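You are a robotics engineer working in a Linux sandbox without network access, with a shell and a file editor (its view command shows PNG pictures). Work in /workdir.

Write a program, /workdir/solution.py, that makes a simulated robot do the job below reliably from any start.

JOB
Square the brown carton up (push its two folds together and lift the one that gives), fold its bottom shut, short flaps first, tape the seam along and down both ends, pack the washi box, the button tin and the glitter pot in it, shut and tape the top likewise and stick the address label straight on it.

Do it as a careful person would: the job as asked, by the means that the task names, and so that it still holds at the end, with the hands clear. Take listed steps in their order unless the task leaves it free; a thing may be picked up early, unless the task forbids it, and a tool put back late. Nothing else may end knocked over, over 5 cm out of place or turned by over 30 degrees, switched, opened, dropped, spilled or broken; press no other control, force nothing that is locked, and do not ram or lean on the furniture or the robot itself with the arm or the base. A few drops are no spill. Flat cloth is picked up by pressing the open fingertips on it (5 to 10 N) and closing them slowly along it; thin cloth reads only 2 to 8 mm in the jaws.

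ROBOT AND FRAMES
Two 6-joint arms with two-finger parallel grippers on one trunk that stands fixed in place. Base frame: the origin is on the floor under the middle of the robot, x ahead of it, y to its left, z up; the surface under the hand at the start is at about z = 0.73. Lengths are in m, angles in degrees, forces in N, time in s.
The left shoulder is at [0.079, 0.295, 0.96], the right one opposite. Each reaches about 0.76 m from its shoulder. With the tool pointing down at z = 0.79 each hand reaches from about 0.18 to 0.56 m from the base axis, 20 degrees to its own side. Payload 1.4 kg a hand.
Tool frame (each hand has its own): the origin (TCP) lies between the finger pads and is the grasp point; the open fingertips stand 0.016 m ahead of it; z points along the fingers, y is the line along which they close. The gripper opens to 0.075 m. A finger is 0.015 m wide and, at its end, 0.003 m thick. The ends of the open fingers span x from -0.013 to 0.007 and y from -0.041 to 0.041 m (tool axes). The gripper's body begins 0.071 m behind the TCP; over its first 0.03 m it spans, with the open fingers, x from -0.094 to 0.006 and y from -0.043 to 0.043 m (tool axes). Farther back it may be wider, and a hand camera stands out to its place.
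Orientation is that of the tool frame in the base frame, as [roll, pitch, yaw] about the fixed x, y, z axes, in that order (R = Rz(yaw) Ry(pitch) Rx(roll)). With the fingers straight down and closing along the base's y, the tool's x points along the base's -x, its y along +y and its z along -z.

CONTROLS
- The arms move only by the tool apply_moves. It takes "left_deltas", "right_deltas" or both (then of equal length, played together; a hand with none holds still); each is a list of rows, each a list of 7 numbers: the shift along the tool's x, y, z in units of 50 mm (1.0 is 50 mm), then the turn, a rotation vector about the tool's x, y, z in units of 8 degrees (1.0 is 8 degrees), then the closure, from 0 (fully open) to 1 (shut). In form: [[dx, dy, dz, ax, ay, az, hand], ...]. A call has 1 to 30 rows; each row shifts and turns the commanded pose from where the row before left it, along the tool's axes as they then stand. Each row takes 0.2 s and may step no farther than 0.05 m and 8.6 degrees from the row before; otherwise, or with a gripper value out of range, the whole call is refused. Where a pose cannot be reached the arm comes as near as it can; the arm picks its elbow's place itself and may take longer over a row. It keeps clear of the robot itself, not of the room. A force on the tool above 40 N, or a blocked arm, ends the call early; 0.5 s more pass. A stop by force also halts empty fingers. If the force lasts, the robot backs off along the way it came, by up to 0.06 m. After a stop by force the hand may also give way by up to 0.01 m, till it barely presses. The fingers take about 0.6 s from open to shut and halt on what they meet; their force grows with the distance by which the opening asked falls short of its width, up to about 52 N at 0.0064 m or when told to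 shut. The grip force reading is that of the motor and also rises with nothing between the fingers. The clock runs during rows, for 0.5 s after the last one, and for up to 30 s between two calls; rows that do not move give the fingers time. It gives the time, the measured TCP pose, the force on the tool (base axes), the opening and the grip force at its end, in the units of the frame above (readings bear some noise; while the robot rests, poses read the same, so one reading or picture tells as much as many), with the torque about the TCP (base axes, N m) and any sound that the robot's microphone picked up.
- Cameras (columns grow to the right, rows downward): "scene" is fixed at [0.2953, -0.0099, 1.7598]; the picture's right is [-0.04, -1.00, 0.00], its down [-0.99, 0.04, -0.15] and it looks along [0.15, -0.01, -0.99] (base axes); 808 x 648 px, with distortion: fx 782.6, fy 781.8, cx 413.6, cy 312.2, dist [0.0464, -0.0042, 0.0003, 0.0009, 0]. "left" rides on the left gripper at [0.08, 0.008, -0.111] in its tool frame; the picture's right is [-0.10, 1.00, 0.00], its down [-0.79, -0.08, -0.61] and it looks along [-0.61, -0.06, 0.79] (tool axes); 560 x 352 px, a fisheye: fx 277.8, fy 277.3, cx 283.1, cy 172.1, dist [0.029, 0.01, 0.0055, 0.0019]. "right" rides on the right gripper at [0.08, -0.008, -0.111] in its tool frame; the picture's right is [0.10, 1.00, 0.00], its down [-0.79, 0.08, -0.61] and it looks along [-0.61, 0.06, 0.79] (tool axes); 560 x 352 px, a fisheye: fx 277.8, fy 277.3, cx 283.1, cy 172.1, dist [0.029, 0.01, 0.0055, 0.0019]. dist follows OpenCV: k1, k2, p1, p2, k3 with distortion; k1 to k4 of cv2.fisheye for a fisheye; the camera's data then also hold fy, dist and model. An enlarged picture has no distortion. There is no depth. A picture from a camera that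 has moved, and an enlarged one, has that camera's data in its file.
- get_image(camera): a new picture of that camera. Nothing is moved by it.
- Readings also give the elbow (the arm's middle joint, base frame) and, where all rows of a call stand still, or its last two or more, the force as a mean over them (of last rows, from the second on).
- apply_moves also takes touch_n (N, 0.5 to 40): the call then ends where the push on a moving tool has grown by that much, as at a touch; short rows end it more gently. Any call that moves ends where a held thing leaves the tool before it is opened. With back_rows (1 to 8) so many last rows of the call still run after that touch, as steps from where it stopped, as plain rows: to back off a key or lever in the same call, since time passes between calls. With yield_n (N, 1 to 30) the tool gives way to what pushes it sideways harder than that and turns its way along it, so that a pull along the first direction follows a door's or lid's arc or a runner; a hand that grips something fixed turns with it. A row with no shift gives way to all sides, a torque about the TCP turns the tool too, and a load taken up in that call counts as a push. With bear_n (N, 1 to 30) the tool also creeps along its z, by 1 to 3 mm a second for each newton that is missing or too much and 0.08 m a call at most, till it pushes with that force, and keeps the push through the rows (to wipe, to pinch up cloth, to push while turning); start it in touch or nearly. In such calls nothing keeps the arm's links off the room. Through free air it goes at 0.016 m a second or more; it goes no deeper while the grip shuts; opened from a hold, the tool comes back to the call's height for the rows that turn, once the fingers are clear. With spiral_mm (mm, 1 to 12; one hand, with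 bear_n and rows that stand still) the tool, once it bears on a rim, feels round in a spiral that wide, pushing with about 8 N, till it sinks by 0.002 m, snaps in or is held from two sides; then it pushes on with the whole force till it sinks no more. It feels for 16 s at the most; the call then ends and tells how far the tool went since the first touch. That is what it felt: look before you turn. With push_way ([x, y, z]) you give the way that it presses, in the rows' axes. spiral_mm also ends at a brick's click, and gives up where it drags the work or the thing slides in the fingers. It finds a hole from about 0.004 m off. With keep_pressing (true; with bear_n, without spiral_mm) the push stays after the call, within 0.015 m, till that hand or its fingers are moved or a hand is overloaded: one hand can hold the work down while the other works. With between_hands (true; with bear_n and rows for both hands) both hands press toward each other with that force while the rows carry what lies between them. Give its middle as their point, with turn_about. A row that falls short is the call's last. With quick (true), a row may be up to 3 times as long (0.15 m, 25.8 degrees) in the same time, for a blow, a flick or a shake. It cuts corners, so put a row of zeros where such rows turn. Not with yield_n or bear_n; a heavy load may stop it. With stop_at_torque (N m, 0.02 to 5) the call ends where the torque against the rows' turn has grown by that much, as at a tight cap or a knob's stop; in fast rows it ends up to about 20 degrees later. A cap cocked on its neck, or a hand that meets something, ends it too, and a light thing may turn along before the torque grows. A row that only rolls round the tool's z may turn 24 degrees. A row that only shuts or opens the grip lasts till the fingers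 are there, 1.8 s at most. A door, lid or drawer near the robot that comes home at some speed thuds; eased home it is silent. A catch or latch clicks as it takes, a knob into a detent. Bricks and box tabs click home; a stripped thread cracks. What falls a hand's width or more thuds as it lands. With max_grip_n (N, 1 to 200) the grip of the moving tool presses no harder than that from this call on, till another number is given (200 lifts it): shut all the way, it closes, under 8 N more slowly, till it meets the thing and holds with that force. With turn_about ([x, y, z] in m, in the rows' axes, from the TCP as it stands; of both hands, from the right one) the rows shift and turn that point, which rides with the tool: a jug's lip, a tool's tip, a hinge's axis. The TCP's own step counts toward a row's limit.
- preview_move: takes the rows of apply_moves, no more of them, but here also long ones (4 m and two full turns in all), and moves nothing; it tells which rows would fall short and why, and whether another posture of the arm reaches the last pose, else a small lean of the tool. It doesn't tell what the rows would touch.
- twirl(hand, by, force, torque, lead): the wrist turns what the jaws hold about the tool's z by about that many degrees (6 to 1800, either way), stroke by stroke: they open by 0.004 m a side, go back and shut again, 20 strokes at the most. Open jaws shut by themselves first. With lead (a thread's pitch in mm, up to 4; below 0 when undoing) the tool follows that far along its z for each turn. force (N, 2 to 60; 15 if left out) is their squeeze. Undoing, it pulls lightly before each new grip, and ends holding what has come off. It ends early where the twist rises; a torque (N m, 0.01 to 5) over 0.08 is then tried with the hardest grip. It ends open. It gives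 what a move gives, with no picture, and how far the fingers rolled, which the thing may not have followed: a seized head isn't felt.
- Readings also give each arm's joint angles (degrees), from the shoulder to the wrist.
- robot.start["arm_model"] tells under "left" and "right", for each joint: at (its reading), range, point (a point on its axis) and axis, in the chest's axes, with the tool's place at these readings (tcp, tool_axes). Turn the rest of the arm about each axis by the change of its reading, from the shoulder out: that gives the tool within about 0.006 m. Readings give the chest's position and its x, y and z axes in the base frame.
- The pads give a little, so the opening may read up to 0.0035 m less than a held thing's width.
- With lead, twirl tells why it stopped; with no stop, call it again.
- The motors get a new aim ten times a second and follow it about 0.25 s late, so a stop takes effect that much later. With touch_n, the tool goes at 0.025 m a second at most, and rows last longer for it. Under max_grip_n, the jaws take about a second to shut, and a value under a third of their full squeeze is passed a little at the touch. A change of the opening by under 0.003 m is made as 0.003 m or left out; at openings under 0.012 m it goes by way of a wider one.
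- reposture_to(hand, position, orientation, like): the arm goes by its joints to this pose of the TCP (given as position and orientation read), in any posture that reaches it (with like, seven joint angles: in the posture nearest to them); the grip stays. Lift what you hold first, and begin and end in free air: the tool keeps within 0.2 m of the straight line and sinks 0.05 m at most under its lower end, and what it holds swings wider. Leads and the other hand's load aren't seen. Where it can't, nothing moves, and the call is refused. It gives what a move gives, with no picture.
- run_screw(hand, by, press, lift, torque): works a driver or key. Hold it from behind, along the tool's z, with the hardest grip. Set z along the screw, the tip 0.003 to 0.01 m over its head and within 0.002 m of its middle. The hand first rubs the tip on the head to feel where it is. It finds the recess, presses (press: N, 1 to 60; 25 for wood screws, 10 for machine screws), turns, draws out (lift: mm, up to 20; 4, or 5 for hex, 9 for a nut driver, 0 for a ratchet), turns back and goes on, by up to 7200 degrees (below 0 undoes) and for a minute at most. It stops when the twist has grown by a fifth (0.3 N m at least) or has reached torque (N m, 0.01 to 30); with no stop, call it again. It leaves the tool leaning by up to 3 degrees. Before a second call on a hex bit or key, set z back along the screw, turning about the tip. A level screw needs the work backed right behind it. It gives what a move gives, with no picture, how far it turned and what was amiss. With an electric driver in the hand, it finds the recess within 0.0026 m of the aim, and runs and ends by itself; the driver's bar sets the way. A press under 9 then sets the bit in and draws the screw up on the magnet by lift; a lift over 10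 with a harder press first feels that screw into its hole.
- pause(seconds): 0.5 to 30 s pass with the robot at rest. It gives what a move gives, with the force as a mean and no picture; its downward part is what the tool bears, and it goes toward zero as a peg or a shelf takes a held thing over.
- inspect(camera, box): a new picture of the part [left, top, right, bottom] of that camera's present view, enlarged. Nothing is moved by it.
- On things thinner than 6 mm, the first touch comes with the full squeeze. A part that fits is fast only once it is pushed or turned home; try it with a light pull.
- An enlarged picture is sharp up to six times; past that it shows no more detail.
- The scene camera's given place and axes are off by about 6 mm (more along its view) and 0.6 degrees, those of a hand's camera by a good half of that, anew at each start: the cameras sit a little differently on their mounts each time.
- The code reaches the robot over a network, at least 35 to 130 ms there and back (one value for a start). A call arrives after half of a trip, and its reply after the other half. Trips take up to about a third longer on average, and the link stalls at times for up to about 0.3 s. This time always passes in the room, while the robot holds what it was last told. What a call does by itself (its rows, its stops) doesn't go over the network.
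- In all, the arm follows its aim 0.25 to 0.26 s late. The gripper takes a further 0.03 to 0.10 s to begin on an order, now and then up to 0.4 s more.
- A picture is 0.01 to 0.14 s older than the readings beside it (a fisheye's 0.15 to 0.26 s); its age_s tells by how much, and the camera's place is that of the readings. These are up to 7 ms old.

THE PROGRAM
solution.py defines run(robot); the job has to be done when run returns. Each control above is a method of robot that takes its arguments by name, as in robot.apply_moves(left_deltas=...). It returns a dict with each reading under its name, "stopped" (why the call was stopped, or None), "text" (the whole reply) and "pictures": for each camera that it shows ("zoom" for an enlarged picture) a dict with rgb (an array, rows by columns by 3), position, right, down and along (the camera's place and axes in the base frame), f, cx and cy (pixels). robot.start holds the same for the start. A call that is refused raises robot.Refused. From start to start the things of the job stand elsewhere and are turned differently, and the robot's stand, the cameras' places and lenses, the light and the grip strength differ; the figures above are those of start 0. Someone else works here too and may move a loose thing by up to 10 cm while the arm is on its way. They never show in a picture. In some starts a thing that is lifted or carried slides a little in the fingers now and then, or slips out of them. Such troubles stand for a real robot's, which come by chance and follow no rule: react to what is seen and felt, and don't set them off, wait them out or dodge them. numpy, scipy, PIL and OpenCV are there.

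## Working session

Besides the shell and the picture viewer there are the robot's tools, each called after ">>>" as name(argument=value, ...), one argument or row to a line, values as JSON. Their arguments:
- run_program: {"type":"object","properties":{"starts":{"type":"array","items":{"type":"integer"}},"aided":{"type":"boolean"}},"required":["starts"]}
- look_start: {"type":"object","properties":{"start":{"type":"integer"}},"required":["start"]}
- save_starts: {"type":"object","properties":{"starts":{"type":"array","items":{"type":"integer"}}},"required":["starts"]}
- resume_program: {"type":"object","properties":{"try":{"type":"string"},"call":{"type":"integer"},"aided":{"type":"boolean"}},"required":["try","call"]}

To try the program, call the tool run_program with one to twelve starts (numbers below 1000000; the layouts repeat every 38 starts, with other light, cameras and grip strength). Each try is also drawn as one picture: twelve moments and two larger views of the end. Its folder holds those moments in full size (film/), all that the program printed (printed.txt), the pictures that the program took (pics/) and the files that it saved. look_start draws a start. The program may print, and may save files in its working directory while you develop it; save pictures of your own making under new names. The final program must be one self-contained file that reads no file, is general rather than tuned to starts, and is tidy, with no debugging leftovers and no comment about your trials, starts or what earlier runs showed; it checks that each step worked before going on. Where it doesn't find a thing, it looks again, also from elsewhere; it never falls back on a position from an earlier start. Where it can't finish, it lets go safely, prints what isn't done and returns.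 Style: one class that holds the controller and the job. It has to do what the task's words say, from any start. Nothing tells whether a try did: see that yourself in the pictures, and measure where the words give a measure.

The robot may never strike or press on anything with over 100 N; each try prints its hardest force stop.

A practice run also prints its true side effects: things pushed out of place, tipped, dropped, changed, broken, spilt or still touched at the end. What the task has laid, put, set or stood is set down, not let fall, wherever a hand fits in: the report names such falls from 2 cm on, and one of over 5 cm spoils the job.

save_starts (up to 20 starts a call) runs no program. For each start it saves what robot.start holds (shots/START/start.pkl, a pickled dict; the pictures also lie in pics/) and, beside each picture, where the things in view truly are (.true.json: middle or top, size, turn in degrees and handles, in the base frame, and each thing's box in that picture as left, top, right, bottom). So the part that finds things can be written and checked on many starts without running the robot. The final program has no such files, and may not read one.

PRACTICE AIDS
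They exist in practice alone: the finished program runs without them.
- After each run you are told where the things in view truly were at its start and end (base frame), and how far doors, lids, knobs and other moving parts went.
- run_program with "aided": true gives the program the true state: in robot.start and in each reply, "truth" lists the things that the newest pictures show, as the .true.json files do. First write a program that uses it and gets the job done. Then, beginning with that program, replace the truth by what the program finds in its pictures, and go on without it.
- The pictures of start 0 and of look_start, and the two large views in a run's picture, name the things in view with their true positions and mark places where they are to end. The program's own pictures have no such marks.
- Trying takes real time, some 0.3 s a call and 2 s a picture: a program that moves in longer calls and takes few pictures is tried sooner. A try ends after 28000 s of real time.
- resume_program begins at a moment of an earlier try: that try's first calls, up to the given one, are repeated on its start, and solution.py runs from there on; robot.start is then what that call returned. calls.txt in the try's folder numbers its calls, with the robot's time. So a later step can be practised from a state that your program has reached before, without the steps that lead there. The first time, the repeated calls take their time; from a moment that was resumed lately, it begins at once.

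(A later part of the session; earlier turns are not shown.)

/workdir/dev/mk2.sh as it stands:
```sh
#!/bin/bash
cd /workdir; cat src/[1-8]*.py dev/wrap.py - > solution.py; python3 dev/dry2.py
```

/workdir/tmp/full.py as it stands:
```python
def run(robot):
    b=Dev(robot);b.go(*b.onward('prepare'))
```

View /workdir/tmp/m.png

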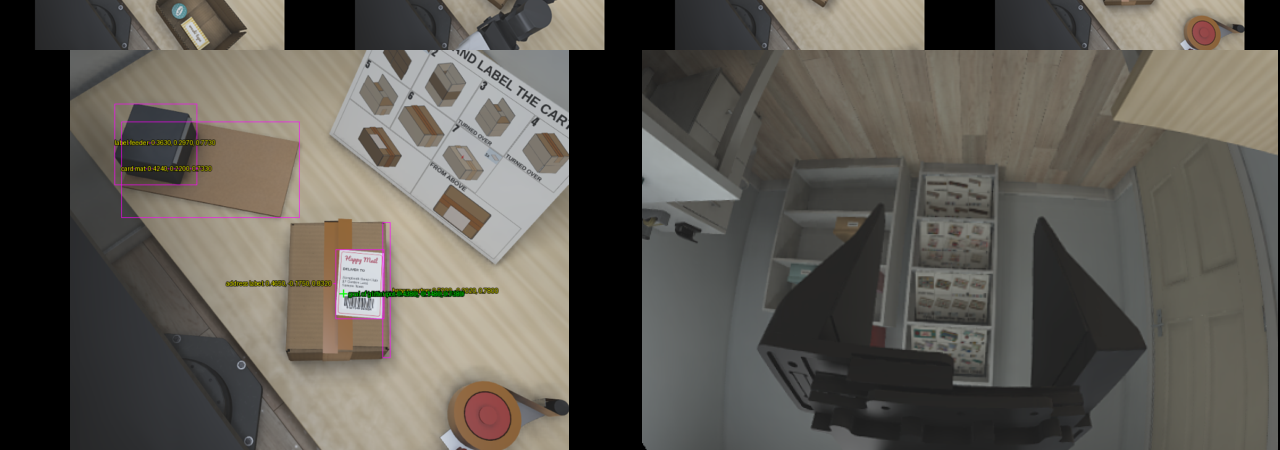

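```bash
cd /workdir && dev/lg2 145_start196 159 180 100 | grep -v " r \["; cat src/70_label.py; dev/sm 138_start201 "wall|LABEL|taped|label plan" 100 | tail -22
```

```text
159 inspect scene [156, 122, 660, 550]
carton B [489 -204] 88 87 [88 90 56 4] err [-3 1] 0.5
wall 88 B [104,93,53,2] T [0,0,1,-1] [0.491,-0.204,0.901] -2.0 90
160 287 fold_lone:sw l [497 -73 1011] e [4 0 1] [0 -1 0] F [-8 5 -4] o 0 m 7 
161 289 fold_lone:mo l [494 -94 967] e [2 -1 3] [-1 -1 -1] F [-2 1 1] o 0 m 4 
162 289 fold_lone:tr l [495 -96 966] e [3 -3 2] [0 -1 0] F [-4 3 0] o 0 m 4 
163 291 fold_lone:th l [485 -140 959] e [-6 9 -12] [3 2 0] F [7 -3 2] o 0 m 7 
wall 88 B [104,93,53,3] T [0,0,1,0] [0.491,-0.204,0.901] -2.0 90
164 292 urge:mo l [493 -147 972] e [2 2 1] [1 0 0] F [-2 4 -1] o 0 m 7 
wall 88 B [104,93,53,3] T [0,0,1,0] [0.491,-0.204,0.901] -6.0 86
165 293 fold_lone:th l [499 -160 978] e [8 -1 11] [-1 -2 0] F [-4 8 1] o 0 m 3 
wall 88 B [104,93,53,6] T [0,0,2,0] [0.503,-0.212,0.91] -7.0 83
166 294 urge:mo l [491 -155 966] e [1 4 -2] [1 0 1] F [0 4 3] o 0 m 3 
wall 88 B [104,93,53,6] T [0,0,2,0] [0.498,-0.21,0.907] -5.0 86
167 295 fold_lone:th l [483 -150 949] e [-7 16 -14] [4 3 1] F [7 4 7] o 0 m 9 
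wall 88 B [104,93,53,6] T [0,0,5,0] [0.498,-0.21,0.907] -2.0 90
168 296 urge:mo l [492 -161 969] e [2 5 6] [1 0 1] F [-3 13 1] o 0 m 9 
wall 88 B [104,93,53,6] T [0,0,-2,0] [0.501,-0.216,0.91] -5.0 83
169 297 fold_lone:th l [497 -172 966] e [7 8 11] [1 -2 1] F [-3 16 6] o 0 m 4 
wall 88 B [104,93,53,11] T [0,0,6,0] [0.504,-0.223,0.908] -8.0 84
170 298 urge:mo l [496 -172 961] e [6 8 6] [1 -1 1] F [-2 18 5] o 0 m 4 
wall 88 B [104,93,53,12] T [0,0,9,0] [0.504,-0.223,0.905] -8.0 85
171 299 fold_lone:th l [498 -175 950] e [8 15 5] [3 -1 1] F [0 21 11] o 0 m 3 
wall 88 B [104,93,53,16] T [0,0,12,0] [0.505,-0.223,0.9] -8.0 89
172 300 urge:mo l [496 -178 950] e [7 11 5] [2 -1 1] F [7 16 14] o 0 m 3 
wall 88 B [104,93,53,22] T [0,0,12,-1] [0.505,-0.223,0.9] -8.0 89
173 302 fold_lone:th l [491 -195 936] e [1 -18 28] [-5 -1 -1] F [0 12 10] o 0 m 5 
wall 88 B [104,93,53,90] T [0,0,0,1] [0.504,-0.218,0.901] -9.0 90
174 303 urge:mo l [480 -204 933] e [-10 -27 25] [-7 1 -3] F [3 3 15] o 0 m 6 
wall 88 B [104,93,53,90] T [0,0,0,4] [0.504,-0.218,0.901] -8.0 90
175 304 bear_down:mo l [480 -204 931] e [-10 -27 23] [-7 1 -3] F [-2 6 15] o 0 m 6 
176 305 bear_down:mo l [479 -203 927] e [-11 -26 19] [-7 2 -3] F [0 6 20] o 0 m 6 
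177 pause 10
178 318 fold_lone:th l [491 -170 1024] e [1 -1 -3] [0 1 1] F [6 -6 1] o 0 m 5 
wall 88 B [104,93,53,53] T [0,0,0,2] [0.504,-0.218,0.901] -9.0 90
179 322 park:sw l [284 284 1042] e [5 -4 2] [-1 0 0] F [1 -1 1] o 0 m 25 
180 inspect scene [160, 134, 672, 569]
carton B [502 -191] 81 88 [88 88 52 54] err [-2 -1] 0.5

    # The label

    def pinch(self, middle, yaw, way, tilt, shift):
        """The pose that holds a label by its free end, which points toward yaw - 90, shifted in the label's axes."""
        frame = turn(Z, yaw)
        axes = frame @ turn(X, -tilt) @ turn(Y, -way.slope * np.sign(way.side)) @ turn(Z, way.side) @ axes_from(Y, way.flip * X)
        return tip(middle + frame @ (shift + [0.018 * sin(way.side), -0.041 - 0.007 * abs(sin(way.side)), 0]), axes)

    def peeling(self, way):
        """Poses above the label's free end, before it, on it, and on the way off the feeder."""
        back = -0.04 * turn(Z, 0.7 * way.side) @ Y
        return [self.pinch(*self.label, way, way.tilt, shift) for shift in (
            back + 0.09 * Z, back, 0 * Z, 0.02 * Z - 0.004 * Y, 0.05 * Z - 0.012 * Y, 0.1 * Z - 0.02 * Y)]

    def laying(self, middle, yaw, way):
        """Poses that lower the drooping label till its far half lies flat."""
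        way = way._replace(slope=6 * (abs(way.side) > 45))
        return [self.pinch(middle, yaw, way, tilt, back * Y + up * Z) for back, up, tilt in (
            (0.02, 0.11, 15), (0.018, 0.06, 15), (0.012, 0.04, 20), (0.005, 0.022, 28), (0, 0.009, 33))]

    def plan_laying(self, way, place):
        """Cost, yaw and side of the seam of the best way to lay the label on the carton at a place, and the pinning hand's roll."""
        other, choices = HANDS[way.hand == 'left'], [(np.inf,)]
        for yaw, flap in product(self.yaw + np.arange(0, 360, 10), (np.sign(way.side),) if abs(way.side) > 25 else (1, -1)):
            middle = np.r_[place[:2], UPRIGHT] + flap * LABEL_OFFSET * turn(Z, yaw) @ X
            poses = self.laying(middle, yaw, way)
            reach = min(margin(way.hand, *pose) for pose in poses[::2])
            if reach > 9 and SIDE[way.hand] * poses[-1][1][1, 2] < -0.3 and clearance(*poses[-1], self.others('carton')) > 0.02:
                room, roll = max((gap(poses[-1], pressing(other, middle + 0.035 * turn(Z, yaw) @ Y, roll)), roll) for roll in (-70, 0, 70))
                if room > 0.01:
                    choices.append((abs(wrap(yaw - self.yaw, 180)) / 10 - min(reach, 25) / 2, yaw, flap, roll))
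        return min(choices)

    def plan_label(self):
        """The way in which to pinch the label, the carton's place meanwhile, and how to lay the label there."""
        takes = []
        for way in map(Pinch._make, product(HANDS, range(-100, 101, 10), (0, 8, 16), range(0, 71, 10), (1, -1))):
            if abs(way.side) < 25 or way.flip == np.sign(way.side):
                reach = min(margin(way.hand, *pose) for pose in self.peeling(way)[1:4])
                if reach > 3:
                    steep = np.interp(way.tilt, [0, 18, 50, 70], [18, 0, 32, 120])
                    takes.append((0.4 * abs(way.side) + steep + 2 * way.slope - 2 * min(reach, 12), way))
        for (_, way), y in product(sorted(takes), (self.place[1], -0.25, -0.32, -0.38)):
            place = np.array([self.place[0], y, TABLE])
            blocks = Block(place + WALL * Z, 0, (0.3, 0.3, WALL)), self.things['leaflet'], self.things['wall']
            if min(clearance(*pose, blocks) for pose in self.peeling(way)[1:3]) > 0.015:
                cost, *laying = self.plan_laying(way, place)
                if laying:
                    return way, place, laying
        raise RuntimeError('the label is out of reach')

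    def peel_label(self, way, deeper):
        """Pinches the label's free end and lifts it off; less deeply where the fingers catch the feeder's lip with it."""
        def poses(by):
            return [(position + by * turn(Z, self.label[1]) @ Y, axes) for position, axes in self.peeling(way)]

        hand = way.hand
        self.closure[hand] = 0.47
        self.travel(hand, *poses(0)[0])
        self.move(0.02, **{hand: poses(0)[1]})
        self.trim(hand)
        self.trim(hand)
        for by in deeper - 0.005 * np.arange(7):
            self.move(0.008, **{hand: poses(by)[2]})
            self.grip(**{hand: SHUT})
            if self.now[hand + '_opening'] < 0.0012:
                return self.move(0.008, **{hand: poses(by)[3:]})
            self.grip(**{hand: 0.7})
        raise InterruptedError('the fingers did not get the label alone')

    def lay_label(self, way, yaw, flap, roll):
        """Lays the label on a long flap, straightens it, pins it with the other hand and lets go."""
        hand, other, yaw = way.hand, HANDS[way.hand == 'left'], yaw + wrap(self.yaw - yaw, 180)
        frame = turn(Z, yaw)
        middle = self.middle + 0.004 * Z + flap * LABEL_OFFSET * frame @ X
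        poses = self.laying(middle, yaw, way)
        self.travel(hand, *poses[0])
        self.move(0.015, **{hand: poses[1]})
        self.trim(hand)
        self.move(0.008, **{hand: poses[2:]})
        for _ in range(3):
            seen, turned = fit_label(self.look(middle, 0.3), [middle], yaw) or (middle, yaw)
            if abs(turned - yaw) < 2 and np.linalg.norm(seen - middle) < 0.006:
                break
            position, axes = self.goal[hand]
            back = turn(Z, yaw - turned)
            self.move(0.008, 3, **{hand: (middle + back @ (position - seen), back @ axes)})
        self.pin_label(other, middle, frame, roll)
        self.grip(**{hand: 0.85})
        self.shift(0.008, **{hand: frame @ turn(Z, way.side / 2) @ [0, -0.04, 0.012]})
        self.shift(**{hand: frame @ turn(Z, way.side) @ [0, -0.03, 0.08]})
        self.park(hand)
        self.press_label(other, middle, frame, roll)

    def pin_label(self, hand, middle, frame, roll):
        position, axes = pressing(hand, middle + 0.035 * frame @ Y, roll)
        self.closure[hand] = SHUT
        self.travel(hand, position + 0.04 * Z, axes)
        self.trim(hand)
        self.move(0.008, **{hand: [(position, axes), (position, axes, -12 * Z)]})

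    def press_label(self, hand, middle, frame, roll):
        """Dabs the label down all over, from its pinned end on."""
        self.lift(0.014, hand)
        dabs = []
        for row, along in enumerate(np.linspace(0.046, -0.046, 6)):
            for across in np.array([-0.024, 0, 0.024]) * (-1) ** row:
                position, axes = pressing(hand, middle + frame @ [across, along, 0], roll)
                dabs += [(position + up * Z, axes, -force * Z) for up, force in ((0.014, 0), (0, 12), (0, 12), (0.014, 0))]
        self.move(0.012, **{hand: dabs})
        self.label_pressed = True
        self.lift(0.08, hand)

    def find_laid_label(self):
        """The middle and yaw of the label on the carton, or None."""
        self.find_carton()
        for camera in self.views(self.middle):
            seen = fit_label(camera, [self.at(flap * LABEL_OFFSET, 0, 0.004) for flap in (1, -1)], self.yaw)
            if seen:
                return seen
        return None

    def stick_label(self):
        def attempt():
            if self.laid_label:
                middle, yaw = self.laid_label
                hand = HANDS[int(middle[1] < 0)]
                self.pin_label(hand, middle, turn(Z, yaw), 0)
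                return self.press_label(hand, middle, turn(Z, yaw), 0)
            self.find_label()
            way, place, (yaw, *laying) = self.plan_label()
            for spot in (self.place, place):
                self.arrange(spot, wrap(yaw - self.yaw, 180))
            self.find_label()
            self.peel_label(way, next(depths))
            return self.lay_label(way, yaw, *laying)

        def stuck():
            self.laid_label = self.find_laid_label()
            self.label_pressed &= bool(self.laid_label)
            return self.label_pressed

        depths = iter((-0.001, 0.008, 0.016, 0.008))
        self.insist('sticking the label on', attempt, stuck)
        if abs(self.laid_label[1] - self.yaw) > 8:
            print('The label lies askew.')
 wall 88 B [90,90,90,90] T [90,90,87,90] [0.458,-0.153,0.738] -74.0 90
 taped True [1.0, 1.0, 1.0] 12
 label plan right -20 0 20 -1 [435 -250] [326. 1. -70.]
 wall 88 B [90,90,90,90] T [90,90,87,90] [0.458,-0.154,0.738] -74.0 90
 wall 88 B [90,90,90,90] T [90,90,87,90] [0.436,-0.146,0.738] -123.0 90
 wall 88 B [90,90,90,90] T [90,90,87,90] [0.436,-0.15,0.738] -124.0 90
 wall 88 B [90,90,90,90] T [90,90,87,90] [0.445,-0.246,0.738] -123.0 90
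 LABEL (([5, -14]), (1.4)) 0.67 true [10 -6 9] -0.2 4
 LABEL (([0, 1]), (0.4)) 0.67 true [5 8 10] -1.2 3
 wall 88 B [90,90,90,90] T [90,90,87,90] [0.445,-0.245,0.738] -123.0 90
 wall 88 B [90,90,90,90] T [90,90,87,90] [0.456,-0.253,0.738] -129.0 90
 wall 88 B [90,90,90,90] T [90,90,87,90] [0.454,-0.251,0.738] -128.0 90
 wall 88 B [90,90,90,90] T [90,90,87,90] [0.452,-0.249,0.738] -127.0 90
 wall 88 B [90,90,90,90] T [90,90,87,90] [0.455,-0.252,0.738] -128.0 90
 wall 88 B [90,90,90,90] T [90,90,87,90] [0.453,-0.25,0.738] -128.0 90
 wall 88 B [90,90,90,90] T [90,90,87,90] [0.452,-0.251,0.738] -128.0 90
 wall 88 B [90,90,90,90] T [90,90,87,90] [0.455,-0.255,0.738] -127.0 90
 wall 88 B [90,90,90,90] T [90,90,87,90] [0.454,-0.257,0.738] -128.0 90
 wall 88 B [90,90,90,90] T [90,90,87,90] [0.451,-0.255,0.738] -129.0 90
 LABEL (([-1, -1]), (-3.2)) 0.85 true [4 4 -3] -3.2 3
 wall 88 B [90,90,90,90] T [90,90,87,90] [0.452,-0.256,0.738] -130.0 90
 wall 88 B [90,90,90,90] T [90,90,87,90] [0.438,-0.148,0.738] -131.0 90
```

```bash
cd /workdir && export OMP_NUM_THREADS=1 && dev/mk2.sh < tmp/full.py | tail -2; S=23 dev/mk2.sh < tmp/full.py | tail -1; cat dev/keep.sh; df -h /workdir | tail -1
```

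```text
label left 0 0 20 -1 [ 470 -150] [215.   1.  70.]
dry ok 462 calls 886 s
dry ok 490 calls 915 s
#!/bin/bash
# copy the pictures and look records of new runs to data/
cd /workdir; mkdir -p data
for d in runs/*; do b=$(basename $d); [ -s $d/looks.pkl ] && [ -d $d/pics ] && [ ! -d data/$b ] && { mkdir data/$b; cp $d/looks.pkl $d/pics/* data/$b/; }; done; du -sh data
/dev/vda        252G   17G   65G  21% /
```

>>> run_program(
  starts=[230,231,232,233,234,235,236,237,238,239,240,241],
  aided=true,
)

```text
start 230: the program ran to its end; ended at 1466 s after 765 calls; force stops 0; side effects: none; picture: runs/146_start230/film.png
truly, at the start (base frame, m): brown carton middle [0.5, -0.183, 0.732], turned -79.0 degrees; washi box middle [0.45, 0.092, 0.75], turned -80.0 degrees; brown carton inside top [0.459, -0.191, 0.813], turned -79.0 degrees; button tin middle [0.523, 0.155, 0.752], turned -67.0 degrees; glitter pot middle [0.543, 0.067, 0.761], turned -77.0 degrees; address label middle [0.647, 0.137, 0.811], turned -77.0 degrees; brown carton left bottom flap middle [0.411, -0.17, 0.738], turned to 0.0 degrees (shut 90.0, open 0.0); brown carton front bottom flap middle [0.413, -0.2, 0.732], turned to 0.0 degrees (shut 90.0, open 0.0); brown carton left wall middle [0.494, -0.153, 0.738], turned to 2.0 degrees (shut 90.0, open 0.0); brown carton back bottom flap middle [0.444, -0.357, 0.741], turned to 0.0 degrees (shut 90.0, open 0.0); brown carton back wall middle [0.531, -0.339, 0.741], turned to 178.0 degrees (shut 90.0, open 0.0); brown carton left top flap middle [0.578, -0.137, 0.738], turned to 0.0 degrees (shut 90.0, open 0.0); brown carton front top flap middle [0.587, -0.165, 0.732], turned to 0.0 degrees (shut 90.0, open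 0.0); card mat middle [0.577, 0.121, 0.733], turned -77.0 degrees; brown carton back top flap middle [0.618, -0.322, 0.741], turned to 0.0 degrees (shut 90.0, open 0.0); label feeder middle [0.673, 0.143, 0.773], turned -77.0 degrees
truly, at the end (base frame, m): brown carton middle [0.54, -0.107, 0.78], turned -63.0 degrees; brown carton inside top [0.467, -0.144, 0.738], turned -63.0 degrees; glitter pot middle [0.437, -0.155, 0.759], turned -165.0 degrees; address label middle [0.432, -0.161, 0.83], turned -155.0 degrees
truly, parts that move: brown carton left bottom flap turns from 90 (shut) to 0 (open) degrees: 0 at the start, 0 to 159.4 on the way, 89.7 at the end; brown carton front bottom flap turns from 90 (shut) to 0 (open) degrees: 0 at the start, -1.8 to 90.5 on the way, 90 at the end; brown carton left wall turns from 90 (shut) to 0 (open) degrees: 2 at the start, 2 to 135 on the way, 88 at the end; brown carton back bottom flap turns from 90 (shut) to 0 (open) degrees: 0 at the start, -15 to 90.4 on the way, 90 at the end; brown carton back wall turns from 90 (shut) to 0 (open) degrees: 178 at the start, 45 to 178 on the way, 92 at the end; brown carton left top flap turns from 90 (shut) to 0 (open) degrees: 0 at the start, 0 to 112.3 on the way, 89.9 at the end; brown carton front top flap turns from 90 (shut) to 0 (open) degrees: 0 at the start, -3 to 90.3 on the way, 90.2 at the end; brown carton back top flap turns from 90 (shut) to 0 (open) degrees: 0 at the start, -4.4 to 90.3 on the way, 90.2 at the end

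start 231: the program ran to its end; ended at 1461 s after 780 calls; force stops 0; side effects: none; picture: runs/146_start231/film.png
truly, at the start (base frame, m): brown carton middle [0.478, -0.199, 0.732], turned -78.0 degrees; washi box middle [0.681, 0.235, 0.75], turned 132.0 degrees; brown carton inside top [0.437, -0.208, 0.813], turned -78.0 degrees; button tin middle [0.653, 0.143, 0.752], turned 145.0 degrees; glitter pot middle [0.589, 0.206, 0.761], turned 135.0 degrees; address label middle [0.539, 0.091, 0.811], turned 135.0 degrees; brown carton left bottom flap middle [0.388, -0.188, 0.738], turned to 0.0 degrees (shut 90.0, open 0.0); brown carton front bottom flap middle [0.391, -0.218, 0.732], turned to 0.0 degrees (shut 90.0, open 0.0); brown carton left wall middle [0.471, -0.17, 0.738], turned to 2.0 degrees (shut 90.0, open 0.0); label feeder middle [0.521, 0.073, 0.773], turned 135.0 degrees; brown carton left top flap middle [0.554, -0.152, 0.738], turned to 0.0 degrees (shut 90.0, open 0.0); brown carton front top flap middle [0.565, -0.18, 0.732], turned to 0.0 degrees (shut 90.0, open 0.0); brown carton back bottom flap middle [0.425, -0.375, 0.741], turned to 0.0 degrees (shut 90.0, open 0.0); brown carton back wall middle [0.512, -0.356, 0.741], turned to 178.0 degrees (shut 90.0, open 0.0); card mat middle [0.59, 0.143, 0.733], turned 135.0 degrees; brown carton back top flap middle [0.599, -0.337, 0.741], turned to 0.0 degrees (shut 90.0, open 0.0)
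truly, at the end (base frame, m): brown carton middle [0.559, -0.167, 0.78], turned -71.0 degrees; washi box middle [0.501, -0.168, 0.75], turned -70.0 degrees; address label middle [0.448, -0.215, 0.83], turned -164.0 degrees; label feeder middle [0.521, 0.074, 0.773], turned 135.0 degrees
truly, parts that move: brown carton left bottom flap turns from 90 (shut) to 0 (open) degrees: 0 at the start, 0 to 162.1 on the way, 89.7 at the end; brown carton front bottom flap turns from 90 (shut) to 0 (open) degrees: 0 at the start, -1.9 to 90.5 on the way, 90 at the end; brown carton left wall turns from 90 (shut) to 0 (open) degrees: 2 at the start, 2 to 135 on the way, 87.6 at the end; brown carton left top flap turns from 90 (shut) to 0 (open) degrees: 0 at the start, 0 to 118.5 on the way, 89.8 at the end; brown carton front top flap turns from 90 (shut) to 0 (open) degrees: 0 at the start, -1.5 to 90.3 on the way, 90.1 at the end; brown carton back bottom flap turns from 90 (shut) to 0 (open) degrees: 0 at the start, -20.8 to 90.4 on the way, 90 at the end; brown carton back wall turns from 90 (shut) to 0 (open) degrees: 178 at the start, 45 to 178 on the way, 92.4 at the end; brown carton back top flap turns from 90 (shut) to 0 (open) degrees: 0 at the start, -6.1 to 90.3 on the way, 90.1 at the end

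start 232: the program ran to its end; ended at 871 s after 505 calls; force stops 8, the hardest at 49 N; side effects: none; picture: runs/146_start232/film.png
truly, at the start (base frame, m): brown carton middle [0.491, -0.227, 0.732], turned -67.0 degrees; washi box middle [0.673, 0.046, 0.75], turned 78.0 degrees; brown carton inside top [0.452, -0.243, 0.813], turned -67.0 degrees; button tin middle [0.582, 0.015, 0.752], turned 91.0 degrees; glitter pot middle [0.596, 0.104, 0.761], turned 81.0 degrees; address label middle [0.474, 0.078, 0.811], turned 81.0 degrees; brown carton left bottom flap middle [0.401, -0.232, 0.738], turned to 0.0 degrees (shut 90.0, open 0.0); brown carton front bottom flap middle [0.409, -0.262, 0.732], turned to 0.0 degrees (shut 90.0, open 0.0); brown carton left wall middle [0.479, -0.199, 0.738], turned to 2.0 degrees (shut 90.0, open 0.0); label feeder middle [0.448, 0.082, 0.773], turned 81.0 degrees; brown carton left top flap middle [0.557, -0.166, 0.738], turned to 0.0 degrees (shut 90.0, open 0.0); brown carton back bottom flap middle [0.471, -0.409, 0.741], turned to 0.0 degrees (shut 90.0, open 0.0); brown carton front top flap middle [0.573, -0.192, 0.732], turned to 0.0 degrees (shut 90.0, open 0.0); brown carton back wall middle [0.553, -0.374, 0.741], turned to 178.0 degrees (shut 90.0, open 0.0); card mat middle [0.545, 0.067, 0.733], turned 81.0 degrees; brown carton back top flap middle [0.635, -0.34, 0.741], turned to 0.0 degrees (shut 90.0, open 0.0)
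truly, at the end (base frame, m): brown carton middle [0.557, -0.185, 0.859], turned 103.0 degrees; washi box middle [0.673, 0.046, 0.75], turned 78.0 degrees; brown carton inside top [0.477, -0.203, 0.901], turned 103.0 degrees; button tin middle [0.582, 0.015, 0.752], turned 91.0 degrees; glitter pot middle [0.596, 0.104, 0.761], turned 81.0 degrees; address label middle [0.474, 0.078, 0.811], turned 81.0 degrees; label feeder middle [0.448, 0.082, 0.773], turned 81.0 degrees
truly, parts that move: brown carton left bottom flap turns from 90 (shut) to 0 (open) degrees: 0 at the start, 0 to 161 on the way, 97.1 at the end; brown carton front bottom flap turns from 90 (shut) to 0 (open) degrees: 0 at the start, 0 to 90.7 on the way, 90.2 at the end; brown carton left wall turns from 90 (shut) to 0 (open) degrees: 2 at the start, 2 to 135 on the way, 92.3 at the end; brown carton left top flap turns from 90 (shut) to 0 (open) degrees: 0 at the start, 0 to 0 on the way, -0 at the end; brown carton back bottom flap turns from 90 (shut) to 0 (open) degrees: 0 at the start, -21.9 to 90.5 on the way, 90.4 at the end; brown carton front top flap turns from 90 (shut) to 0 (open) degrees: 0 at the start, -3.8 to 4.6 on the way, 0.6 at the end; brown carton back wall turns from 90 (shut) to 0 (open) degrees: 178 at the start, 45 to 178 on the way, 87.7 at the end; brown carton back top flap turns from 90 (shut) to 0 (open) degrees: 0 at the start, -2.3 to 1.4 on the way, 0.1 at the end
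STOP a pose was out of reach

start 233: the program ran to its end; ended at 1377 s after 756 calls; force stops 0; side effects: none; picture: runs/146_start233/film.png
truly, at the start (base frame, m): brown carton middle [0.417, -0.164, 0.732], turned -106.0 degrees; washi box middle [0.311, 0.07, 0.75], turned -56.0 degrees; brown carton inside top [0.377, -0.153, 0.813], turned -106.0 degrees; button tin middle [0.353, 0.157, 0.752], turned -43.0 degrees; glitter pot middle [0.406, 0.084, 0.761], turned -53.0 degrees; address label middle [0.473, 0.19, 0.811], turned -53.0 degrees; card mat middle [0.416, 0.147, 0.733], turned -53.0 degrees; brown carton front bottom flap middle [0.332, -0.14, 0.732], turned to 0.0 degrees (shut 90.0, open 0.0); brown carton back bottom flap middle [0.288, -0.294, 0.741], turned to 0.0 degrees (shut 90.0, open 0.0); brown carton left bottom flap middle [0.343, -0.112, 0.738], turned to 0.0 degrees (shut 90.0, open 0.0); brown carton back wall middle [0.374, -0.318, 0.741], turned to 178.0 degrees (shut 90.0, open 0.0); brown carton left wall middle [0.425, -0.135, 0.738], turned to 2.0 degrees (shut 90.0, open 0.0); label feeder middle [0.494, 0.206, 0.773], turned -53.0 degrees; brown carton front top flap middle [0.503, -0.188, 0.732], turned to 0.0 degrees (shut 90.0, open 0.0); brown carton back top flap middle [0.459, -0.342, 0.741], turned to 0.0 degrees (shut 90.0, open 0.0); brown carton left top flap middle [0.507, -0.158, 0.738], turned to 0.0 degrees (shut 90.0, open 0.0)
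truly, at the end (base frame, m): brown carton middle [0.504, -0.128, 0.78], turned -60.0 degrees; washi box middle [0.445, -0.14, 0.75], turned -57.0 degrees; brown carton inside top [0.433, -0.169, 0.738], turned -60.0 degrees; button tin middle [0.5, -0.225, 0.753], turned -87.0 degrees; glitter pot middle [0.406, -0.183, 0.759], turned -84.0 degrees; address label middle [0.394, -0.19, 0.83], turned -150.0 degrees; label feeder middle [0.494, 0.206, 0.773], turned -54.0 degrees; card mat middle [0.416, 0.147, 0.733], turned -53.0 degrees
truly, parts that move: brown carton front bottom flap turns from 90 (shut) to 0 (open) degrees: 0 at the start, -1.5 to 90.5 on the way, 90 at the end; brown carton back bottom flap turns from 90 (shut) to 0 (open) degrees: 0 at the start, -18.7 to 90.4 on the way, 90 at the end; brown carton left bottom flap turns from 90 (shut) to 0 (open) degrees: 0 at the start, 0 to 161.4 on the way, 89.7 at the end; brown carton back wall turns from 90 (shut) to 0 (open) degrees: 178 at the start, 45 to 178 on the way, 92.2 at the end; brown carton left wall turns from 90 (shut) to 0 (open) degrees: 2 at the start, 2 to 135 on the way, 87.8 at the end; brown carton front top flap turns from 90 (shut) to 0 (open) degrees: 0 at the start, -5.9 to 90.3 on the way, 90.2 at the end; brown carton back top flap turns from 90 (shut) to 0 (open) degrees: 0 at the start, -4.9 to 90.3 on the way, 90.2 at the end; brown carton left top flap turns from 90 (shut) to 0 (open) degrees: 0 at the start, 0 to 114.3 on the way, 89.9 at the end

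start 234: the program ran to its end; ended at 1486 s after 772 calls; force stops 0; side effects: none; picture: runs/146_start234/film.png
truly, at the start (base frame, m): washi box middle [0.489, 0.069, 0.75], turned 1.0 degrees; brown carton inside top [0.435, -0.102, 0.813], turned -88.0 degrees; button tin middle [0.438, 0.15, 0.752], turned 14.0 degrees; glitter pot middle [0.528, 0.157, 0.761], turned 4.0 degrees; address label middle [0.475, 0.27, 0.811], turned 4.0 degrees; brown carton front bottom flap middle [0.388, -0.104, 0.732], turned to 0.0 degrees (shut 90.0, open 0.0); brown carton left bottom flap middle [0.391, -0.074, 0.738], turned to 0.0 degrees (shut 90.0, open 0.0); brown carton back bottom flap middle [0.395, -0.264, 0.741], turned to 0.0 degrees (shut 90.0, open 0.0); brown carton left wall middle [0.476, -0.07, 0.738], turned to 2.0 degrees (shut 90.0, open 0.0); brown carton right bottom flap middle [0.4, -0.294, 0.735], turned to -0.0 degrees (shut 90.0, open 0.0); label feeder middle [0.473, 0.296, 0.773], turned 4.0 degrees; card mat middle [0.48, 0.198, 0.733], turned 4.0 degrees; brown carton back wall middle [0.484, -0.26, 0.741], turned to 178.0 degrees (shut 90.0, open 0.0); brown carton right wall middle [0.485, -0.29, 0.735], turned to 2.0 degrees (shut 90.0, open 0.0); brown carton left top flap middle [0.561, -0.067, 0.738], turned to 0.0 degrees (shut 90.0, open 0.0); brown carton front top flap middle [0.566, -0.097, 0.732], turned to 0.0 degrees (shut 90.0, open 0.0)
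truly, at the end (base frame, m): brown carton middle [0.523, -0.222, 0.78], turned -138.0 degrees; glitter pot middle [0.45, -0.137, 0.759], turned 156.0 degrees; address label middle [0.444, -0.133, 0.83], turned -49.0 degrees; label feeder middle [0.473, 0.296, 0.773], turned 4.0 degrees; card mat middle [0.48, 0.198, 0.733], turned 4.0 degrees
truly, parts that move: brown carton front bottom flap turns from 90 (shut) to 0 (open) degrees: 0 at the start, -5.7 to 90.6 on the way, 90 at the end; brown carton left bottom flap turns from 90 (shut) to 0 (open) degrees: 0 at the start, 0 to 164.6 on the way, 89.7 at the end; brown carton back bottom flap turns from 90 (shut) to 0 (open) degrees: 0 at the start, -13.2 to 90.5 on the way, 90 at the end; brown carton left wall turns from 90 (shut) to 0 (open) degrees: 2 at the start, 2 to 135 on the way, 88.5 at the end; brown carton right bottom flap turns from 90 (shut) to 0 (open) degrees: -0 at the start, -0 to 148.4 on the way, 89.7 at the end; brown carton back wall turns from 90 (shut) to 0 (open) degrees: 178 at the start, 45 to 178 on the way, 91.5 at the end; brown carton right wall turns from 90 (shut) to 0 (open) degrees: 2 at the start, 2 to 135 on the way, 88.5 at the end; brown carton left top flap turns from 90 (shut) to 0 (open) degrees: 0 at the start, 0 to 109.1 on the way, 89.8 at the end

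start 235: the program ran to its end; ended at 1545 s after 821 calls; force stops 0; side effects: none; picture: runs/146_start235/film.png
truly, at the start (base frame, m): brown carton middle [0.5, -0.198, 0.732], turned -92.0 degrees; washi box middle [0.453, -0.01, 0.75], turned -28.0 degrees; brown carton inside top [0.458, -0.197, 0.813], turned -92.0 degrees; button tin middle [0.449, 0.086, 0.752], turned -15.0 degrees; glitter pot middle [0.53, 0.047, 0.761], turned -25.0 degrees; address label middle [0.54, 0.172, 0.811], turned -25.0 degrees; brown carton left bottom flap middle [0.416, -0.166, 0.738], turned to 0.0 degrees (shut 90.0, open 0.0); brown carton front bottom flap middle [0.412, -0.196, 0.732], turned to 0.0 degrees (shut 90.0, open 0.0); brown carton left wall middle [0.501, -0.168, 0.738], turned to 2.0 degrees (shut 90.0, open 0.0); brown carton back bottom flap middle [0.407, -0.356, 0.741], turned to 0.0 degrees (shut 90.0, open 0.0); card mat middle [0.509, 0.107, 0.733], turned -25.0 degrees; brown carton back wall middle [0.496, -0.358, 0.741], turned to 178.0 degrees (shut 90.0, open 0.0); label feeder middle [0.551, 0.195, 0.773], turned -25.0 degrees; brown carton left top flap middle [0.586, -0.171, 0.738], turned to 0.0 degrees (shut 90.0, open 0.0); brown carton front top flap middle [0.589, -0.201, 0.732], turned to 0.0 degrees (shut 90.0, open 0.0); brown carton back top flap middle [0.585, -0.361, 0.741], turned to 0.0 degrees (shut 90.0, open 0.0)
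truly, at the end (base frame, m): brown carton middle [0.503, -0.274, 0.78], turned -143.0 degrees; washi box middle [0.491, -0.212, 0.751], turned 36.0 degrees; brown carton inside top [0.454, -0.208, 0.738], turned -143.0 degrees; button tin middle [0.408, -0.268, 0.753], turned -140.0 degrees; glitter pot middle [0.436, -0.18, 0.759], turned -161.0 degrees; address label middle [0.437, -0.18, 0.83], turned -54.0 degrees; label feeder middle [0.551, 0.196, 0.773], turned -25.0 degrees; card mat middle [0.509, 0.107, 0.733], turned -25.0 degrees
truly, parts that move: brown carton left bottom flap turns from 90 (shut) to 0 (open) degrees: 0 at the start, 0 to 160.8 on the way, 89.7 at the end; brown carton front bottom flap turns from 90 (shut) to 0 (open) degrees: 0 at the start, -0.9 to 90.5 on the way, 90 at the end; brown carton left wall turns from 90 (shut) to 0 (open) degrees: 2 at the start, 2 to 135 on the way, 91.9 at the end; brown carton back bottom flap turns from 90 (shut) to 0 (open) degrees: 0 at the start, -16.7 to 90.5 on the way, 90 at the end; brown carton back wall turns from 90 (shut) to 0 (open) degrees: 178 at the start, 45 to 178 on the way, 88.1 at the end; brown carton left top flap turns from 90 (shut) to 0 (open) degrees: 0 at the start, 0 to 110.9 on the way, 89.8 at the end; brown carton front top flap turns from 90 (shut) to 0 (open) degrees: 0 at the start, -1.5 to 90.3 on the way, 90.1 at the end; brown carton back top flap turns from 90 (shut) to 0 (open) degrees: 0 at the start, -2.7 to 90.3 on the way, 90.1 at the end

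start 236: the program ran to its end; ended at 1432 s after 756 calls; force stops 0; side effects: none; picture: runs/146_start236/film.png
truly, at the start (base frame, m): brown carton middle [0.479, -0.084, 0.732], turned -68.0 degrees; washi box middle [0.396, 0.226, 0.75], turned -104.0 degrees; brown carton inside top [0.44, -0.1, 0.813], turned -68.0 degrees; button tin middle [0.488, 0.254, 0.752], turned -91.0 degrees; glitter pot middle [0.471, 0.165, 0.761], turned -101.0 degrees; address label middle [0.595, 0.187, 0.811], turned -101.0 degrees; brown carton left bottom flap middle [0.389, -0.088, 0.738], turned to 0.0 degrees (shut 90.0, open 0.0); brown carton front bottom flap middle [0.396, -0.118, 0.732], turned to 0.0 degrees (shut 90.0, open 0.0); brown carton left wall middle [0.467, -0.056, 0.738], turned to 2.0 degrees (shut 90.0, open 0.0); brown carton back bottom flap middle [0.457, -0.266, 0.741], turned to 0.0 degrees (shut 90.0, open 0.0); brown carton back wall middle [0.539, -0.232, 0.741], turned to 178.0 degrees (shut 90.0, open 0.0); brown carton left top flap middle [0.546, -0.024, 0.738], turned to 0.0 degrees (shut 90.0, open 0.0); brown carton front top flap middle [0.561, -0.051, 0.732], turned to 0.0 degrees (shut 90.0, open 0.0); card mat middle [0.524, 0.201, 0.733], turned -101.0 degrees; brown carton back top flap middle [0.621, -0.199, 0.741], turned to 0.0 degrees (shut 90.0, open 0.0); label feeder middle [0.62, 0.182, 0.773], turned -101.0 degrees
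truly, at the end (base frame, m): brown carton middle [0.544, -0.096, 0.78], turned -62.0 degrees; brown carton inside top [0.472, -0.134, 0.738], turned -62.0 degrees; glitter pot middle [0.446, -0.149, 0.758], turned -88.0 degrees; address label middle [0.436, -0.162, 0.83], turned -152.0 degrees; card mat middle [0.524, 0.201, 0.733], turned -101.0 degrees; brown carton left wall middle [0.421, -0.038, 0.78], turned to 87.8 degrees (shut 90.0, open 0.0)
truly, parts that move: brown carton left bottom flap turns from 90 (shut) to 0 (open) degrees: 0 at the start, 0 to 161.8 on the way, 89.7 at the end; brown carton front bottom flap turns from 90 (shut) to 0 (open) degrees: 0 at the start, -3.3 to 90.6 on the way, 90 at the end; brown carton left wall turns from 90 (shut) to 0 (open) degrees: 2 at the start, 2 to 135 on the way, 87.8 at the end; brown carton back bottom flap turns from 90 (shut) to 0 (open) degrees: 0 at the start, -20.9 to 90.5 on the way, 90 at the end; brown carton back wall turns from 90 (shut) to 0 (open) degrees: 178 at the start, 45 to 178 on the way, 92.2 at the end; brown carton left top flap turns from 90 (shut) to 0 (open) degrees: 0 at the start, 0 to 113.4 on the way, 89.9 at the end; brown carton front top flap turns from 90 (shut) to 0 (open) degrees: 0 at the start, -2.2 to 90.3 on the way, 90.2 at the end; brown carton back top flap turns from 90 (shut) to 0 (open) degrees: 0 at the start, -3.8 to 90.3 on the way, 90.2 at the end

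start 237: the program ran to its end; ended at 1004 s after 603 calls; force stops 3, the hardest at 40 N; side effects: none; picture: runs/146_start237/film.png
truly, at the start (base frame, m): brown carton middle [0.483, -0.172, 0.732], turned -89.0 degrees; washi box middle [0.441, 0.184, 0.75], turned -113.0 degrees; brown carton inside top [0.441, -0.172, 0.813], turned -89.0 degrees; button tin middle [0.536, 0.198, 0.752], turned -100.0 degrees; glitter pot middle [0.505, 0.113, 0.761], turned -110.0 degrees; address label middle [0.631, 0.116, 0.811], turned -110.0 degrees; brown carton left bottom flap middle [0.398, -0.142, 0.738], turned to 0.0 degrees (shut 90.0, open 0.0); brown carton front bottom flap middle [0.395, -0.172, 0.732], turned to 0.0 degrees (shut 90.0, open 0.0); brown carton back bottom flap middle [0.396, -0.332, 0.741], turned to 0.0 degrees (shut 90.0, open 0.0); brown carton left wall middle [0.483, -0.142, 0.738], turned to 2.0 degrees (shut 90.0, open 0.0); card mat middle [0.563, 0.14, 0.733], turned -110.0 degrees; brown carton right bottom flap middle [0.4, -0.362, 0.735], turned to -0.0 degrees (shut 90.0, open 0.0); brown carton back wall middle [0.485, -0.332, 0.741], turned to 178.0 degrees (shut 90.0, open 0.0); brown carton right wall middle [0.485, -0.362, 0.735], turned to 2.0 degrees (shut 90.0, open 0.0); brown carton left top flap middle [0.568, -0.141, 0.738], turned to 0.0 degrees (shut 90.0, open 0.0); label feeder middle [0.655, 0.107, 0.773], turned -110.0 degrees
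truly, at the end (base frame, m): brown carton middle [0.565, -0.144, 0.859], turned 102.0 degrees; washi box middle [0.441, 0.184, 0.75], turned -113.0 degrees; brown carton inside top [0.485, -0.161, 0.901], turned 102.0 degrees; button tin middle [0.536, 0.198, 0.752], turned -100.0 degrees; glitter pot middle [0.505, 0.113, 0.761], turned -110.0 degrees; address label middle [0.631, 0.116, 0.811], turned -110.0 degrees; brown carton right wall middle [0.462, -0.055, 0.859], turned to 92.1 degrees (shut 90.0, open 0.0)
truly, parts that move: brown carton left bottom flap turns from 90 (shut) to 0 (open) degrees: 0 at the start, 0 to 157.6 on the way, 95.2 at the end; brown carton front bottom flap turns from 90 (shut) to 0 (open) degrees: 0 at the start, -1.5 to 90.4 on the way, 90.4 at the end; brown carton back bottom flap turns from 90 (shut) to 0 (open) degrees: 0 at the start, -21.1 to 90.5 on the way, 90.4 at the end; brown carton left wall turns from 90 (shut) to 0 (open) degrees: 2 at the start, 2 to 135 on the way, 92.1 at the end; brown carton right bottom flap turns from 90 (shut) to 0 (open) degrees: -0 at the start, -0 to 153.7 on the way, 92.9 at the end; brown carton back wall turns from 90 (shut) to 0 (open) degrees: 178 at the start, 45 to 178 on the way, 87.9 at the end; brown carton right wall turns from 90 (shut) to 0 (open) degrees: 2 at the start, 2 to 135 on the way, 92.1 at the end; brown carton left top flap turns from 90 (shut) to 0 (open) degrees: 0 at the start, 0 to 0.8 on the way, 0.8 at the end
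STOP moving the tape gun did not work

start 238: the program ran to its end; ended at 1468 s after 788 calls; force stops 0; side effects: none; picture: runs/146_start238/film.png
truly, at the start (base frame, m): brown carton middle [0.505, -0.022, 0.732], turned -95.0 degrees; washi box middle [0.593, 0.149, 0.75], turned 2.0 degrees; brown carton inside top [0.463, -0.018, 0.813], turned -95.0 degrees; button tin middle [0.54, 0.229, 0.752], turned 15.0 degrees; glitter pot middle [0.63, 0.237, 0.761], turned 5.0 degrees; address label middle [0.574, 0.35, 0.811], turned 5.0 degrees; brown carton front bottom flap middle [0.416, -0.014, 0.732], turned to 0.0 degrees (shut 90.0, open 0.0); brown carton left bottom flap middle [0.423, 0.016, 0.738], turned to 0.0 degrees (shut 90.0, open 0.0); brown carton back bottom flap middle [0.402, -0.173, 0.741], turned to 0.0 degrees (shut 90.0, open 0.0); brown carton right bottom flap middle [0.403, -0.203, 0.735], turned to -0.0 degrees (shut 90.0, open 0.0); brown carton left wall middle [0.508, 0.008, 0.738], turned to 2.0 degrees (shut 90.0, open 0.0); brown carton back wall middle [0.49, -0.181, 0.741], turned to 178.0 degrees (shut 90.0, open 0.0); brown carton left top flap middle [0.592, 0.0, 0.738], turned to 0.0 degrees (shut 90.0, open 0.0); brown carton front top flap middle [0.593, -0.03, 0.732], turned to 0.0 degrees (shut 90.0, open 0.0); brown carton back top flap middle [0.579, -0.189, 0.741], turned to 0.0 degrees (shut 90.0, open 0.0); label feeder middle [0.572, 0.376, 0.773], turned 5.0 degrees
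truly, at the end (base frame, m): brown carton middle [0.518, -0.085, 0.78], turned -33.0 degrees; glitter pot middle [0.45, -0.178, 0.759], turned -9.0 degrees; address label middle [0.489, -0.122, 0.83], turned -123.0 degrees; label feeder middle [0.572, 0.376, 0.773], turned 5.0 degrees
truly, parts that move: brown carton front bottom flap turns from 90 (shut) to 0 (open) degrees: 0 at the start, -3.5 to 90.5 on the way, 90 at the end; brown carton left bottom flap turns from 90 (shut) to 0 (open) degrees: 0 at the start, 0 to 163.2 on the way, 89.7 at the end; brown carton back bottom flap turns from 90 (shut) to 0 (open) degrees: 0 at the start, -20.4 to 90.4 on the way, 90 at the end; brown carton right bottom flap turns from 90 (shut) to 0 (open) degrees: -0 at the start, -0 to 150 on the way, 89.7 at the end; brown carton left wall turns from 90 (shut) to 0 (open) degrees: 2 at the start, 2 to 135 on the way, 87.8 at the end; brown carton back wall turns from 90 (shut) to 0 (open) degrees: 178 at the start, 45 to 178 on the way, 92.2 at the end; brown carton left top flap turns from 90 (shut) to 0 (open) degrees: 0 at the start, 0 to 111.7 on the way, 89.9 at the end; brown carton front top flap turns from 90 (shut) to 0 (open) degrees: 0 at the start, -2.9 to 90.3 on the way, 90.2 at the end

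start 239: the program ran to its end; ended at 1773 s after 938 calls; force stops 0; side effects: none; picture: runs/146_start239/film.png
truly, at the start (base frame, m): brown carton middle [0.439, -0.093, 0.732], turned -73.0 degrees; washi box middle [0.505, 0.118, 0.75], turned 35.0 degrees; brown carton inside top [0.399, -0.106, 0.813], turned -73.0 degrees; button tin middle [0.417, 0.157, 0.752], turned 48.0 degrees; glitter pot middle [0.488, 0.213, 0.761], turned 38.0 degrees; address label middle [0.38, 0.276, 0.811], turned 38.0 degrees; label feeder middle [0.363, 0.297, 0.773], turned 38.0 degrees; card mat middle [0.424, 0.22, 0.733], turned 38.0 degrees; brown carton left bottom flap middle [0.349, -0.089, 0.738], turned to 0.0 degrees (shut 90.0, open 0.0); brown carton front bottom flap middle [0.354, -0.119, 0.732], turned to 0.0 degrees (shut 90.0, open 0.0); brown carton left wall middle [0.431, -0.065, 0.738], turned to 2.0 degrees (shut 90.0, open 0.0); brown carton back bottom flap middle [0.401, -0.272, 0.741], turned to 0.0 degrees (shut 90.0, open 0.0); brown carton left top flap middle [0.512, -0.04, 0.738], turned to 0.0 degrees (shut 90.0, open 0.0); brown carton back wall middle [0.486, -0.246, 0.741], turned to 178.0 degrees (shut 90.0, open 0.0); brown carton front top flap middle [0.524, -0.068, 0.732], turned to 0.0 degrees (shut 90.0, open 0.0); brown carton back top flap middle [0.571, -0.221, 0.741], turned to 0.0 degrees (shut 90.0, open 0.0)
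truly, at the end (base frame, m): brown carton middle [0.519, -0.174, 0.78], turned -108.0 degrees; brown carton inside top [0.441, -0.149, 0.738], turned -108.0 degrees; glitter pot middle [0.4, -0.133, 0.754], turned -113.0 degrees; address label middle [0.473, -0.168, 0.83], turned -18.0 degrees; label feeder middle [0.363, 0.297, 0.773], turned 39.0 degrees; card mat middle [0.424, 0.22, 0.733], turned 39.0 degrees
truly, parts that move: brown carton left bottom flap turns from 90 (shut) to 0 (open) degrees: 0 at the start, 0 to 165 on the way, 89.7 at the end; brown carton front bottom flap turns from 90 (shut) to 0 (open) degrees: 0 at the start, -4.7 to 90.5 on the way, 90 at the end; brown carton left wall turns from 90 (shut) to 0 (open) degrees: 2 at the start, 2 to 135 on the way, 88.5 at the end; brown carton back bottom flap turns from 90 (shut) to 0 (open) degrees: 0 at the start, -19.2 to 90.4 on the way, 90 at the end; brown carton left top flap turns from 90 (shut) to 0 (open) degrees: 0 at the start, 0 to 115.5 on the way, 90 at the end; brown carton back wall turns from 90 (shut) to 0 (open) degrees: 178 at the start, 45 to 178 on the way, 91.5 at the end; brown carton front top flap turns from 90 (shut) to 0 (open) degrees: 0 at the start, -5.8 to 90.3 on the way, 90.3 at the end; brown carton back top flap turns from 90 (shut) to 0 (open) degrees: 0 at the start, -5.7 to 90.3 on the way, 90.1 at the end

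start 240: the program ran to its end; ended at 1689 s after 869 calls; force stops 0; side effects: none; picture: runs/146_start240/film.png
truly, at the start (base frame, m): brown carton middle [0.434, -0.195, 0.732], turned -90.0 degrees; washi box middle [0.477, 0.251, 0.75], turned -173.0 degrees; brown carton inside top [0.391, -0.195, 0.813], turned -90.0 degrees; button tin middle [0.536, 0.175, 0.752], turned -160.0 degrees; glitter pot middle [0.447, 0.16, 0.761], turned -170.0 degrees; address label middle [0.511, 0.052, 0.811], turned -170.0 degrees; brown carton left bottom flap middle [0.349, -0.165, 0.738], turned to 0.0 degrees (shut 90.0, open 0.0); brown carton front bottom flap middle [0.345, -0.195, 0.732], turned to 0.0 degrees (shut 90.0, open 0.0); brown carton left wall middle [0.434, -0.165, 0.738], turned to 2.0 degrees (shut 90.0, open 0.0); brown carton back bottom flap middle [0.345, -0.355, 0.741], turned to 0.0 degrees (shut 90.0, open 0.0); brown carton back wall middle [0.434, -0.355, 0.741], turned to 178.0 degrees (shut 90.0, open 0.0); brown carton left top flap middle [0.518, -0.165, 0.738], turned to 0.0 degrees (shut 90.0, open 0.0); brown carton front top flap middle [0.522, -0.195, 0.732], turned to 0.0 degrees (shut 90.0, open 0.0); brown carton back top flap middle [0.522, -0.355, 0.741], turned to 0.0 degrees (shut 90.0, open 0.0); label feeder middle [0.515, 0.026, 0.773], turned -170.0 degrees; card mat middle [0.499, 0.123, 0.733], turned -170.0 degrees
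truly, at the end (base frame, m): brown carton middle [0.519, -0.185, 0.78], turned -70.0 degrees; glitter pot middle [0.415, -0.234, 0.759], turned 118.0 degrees; address label middle [0.478, -0.198, 0.83], turned -161.0 degrees; card mat middle [0.499, 0.123, 0.733], turned -170.0 degrees
truly, parts that move: brown carton left bottom flap turns from 90 (shut) to 0 (open) degrees: 0 at the start, 0 to 162.4 on the way, 89.7 at the end; brown carton front bottom flap turns from 90 (shut) to 0 (open) degrees: 0 at the start, -1.5 to 90.9 on the way, 90 at the end; brown carton left wall turns from 90 (shut) to 0 (open) degrees: 2 at the start, 2 to 135 on the way, 88 at the end; brown carton back bottom flap turns from 90 (shut) to 0 (open) degrees: 0 at the start, -13.1 to 90.7 on the way, 90 at the end; brown carton back wall turns from 90 (shut) to 0 (open) degrees: 178 at the start, 45 to 178 on the way, 92 at the end; brown carton left top flap turns from 90 (shut) to 0 (open) degrees: 0 at the start, 0 to 111 on the way, 89.9 at the end; brown carton front top flap turns from 90 (shut) to 0 (open) degrees: 0 at the start, -1.5 to 90.3 on the way, 90.2 at the end; brown carton back top flap turns from 90 (shut) to 0 (open) degrees: 0 at the start, -5.7 to 90.3 on the way, 90.2 at the end

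start 241: the program ran to its end; ended at 1509 s after 832 calls; force stops 0; side effects: none; picture: runs/146_start241/film.png
truly, at the start (base frame, m): washi box middle [0.442, 0.074, 0.75], turned -70.0 degrees; brown carton inside top [0.388, -0.189, 0.813], turned -97.0 degrees; button tin middle [0.503, 0.149, 0.752], turned -57.0 degrees; glitter pot middle [0.538, 0.066, 0.761], turned -67.0 degrees; address label middle [0.628, 0.153, 0.811], turned -67.0 degrees; brown carton left bottom flap middle [0.349, -0.154, 0.738], turned to 0.0 degrees (shut 90.0, open 0.0); brown carton front bottom flap middle [0.342, -0.184, 0.732], turned to 0.0 degrees (shut 90.0, open 0.0); brown carton left wall middle [0.434, -0.165, 0.738], turned to 2.0 degrees (shut 90.0, open 0.0); brown carton back bottom flap middle [0.322, -0.342, 0.741], turned to 0.0 degrees (shut 90.0, open 0.0); brown carton back wall middle [0.41, -0.353, 0.741], turned to 178.0 degrees (shut 90.0, open 0.0); brown carton left top flap middle [0.518, -0.175, 0.738], turned to 0.0 degrees (shut 90.0, open 0.0); brown carton front top flap middle [0.518, -0.206, 0.732], turned to 0.0 degrees (shut 90.0, open 0.0); brown carton back top flap middle [0.499, -0.364, 0.741], turned to 0.0 degrees (shut 90.0, open 0.0); card mat middle [0.562, 0.125, 0.733], turned -67.0 degrees
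truly, at the end (base frame, m): brown carton middle [0.505, -0.121, 0.78], turned -63.0 degrees; glitter pot middle [0.401, -0.175, 0.759], turned -110.0 degrees; address label middle [0.393, -0.174, 0.83], turned -152.0 degrees
truly, parts that move: brown carton left bottom flap turns from 90 (shut) to 0 (open) degrees: 0 at the start, 0 to 164.1 on the way, 89.7 at the end; brown carton front bottom flap turns from 90 (shut) to 0 (open) degrees: 0 at the start, -5 to 90.5 on the way, 90 at the end; brown carton left wall turns from 90 (shut) to 0 (open) degrees: 2 at the start, 2 to 135 on the way, 87.9 at the end; brown carton back bottom flap turns from 90 (shut) to 0 (open) degrees: 0 at the start, -21.2 to 90.5 on the way, 90 at the end; brown carton back wall turns from 90 (shut) to 0 (open) degrees: 178 at the start, 45 to 178 on the way, 92.1 at the end; brown carton left top flap turns from 90 (shut) to 0 (open) degrees: 0 at the start, 0 to 109.5 on the way, 89.9 at the end; brown carton front top flap turns from 90 (shut) to 0 (open) degrees: 0 at the start, -2 to 90.3 on the way, 90.2 at the end; brown carton back top flap turns from 90 (shut) to 0 (open) degrees: 0 at the start, -4.3 to 90.3 on the way, 90.2 at the end
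```

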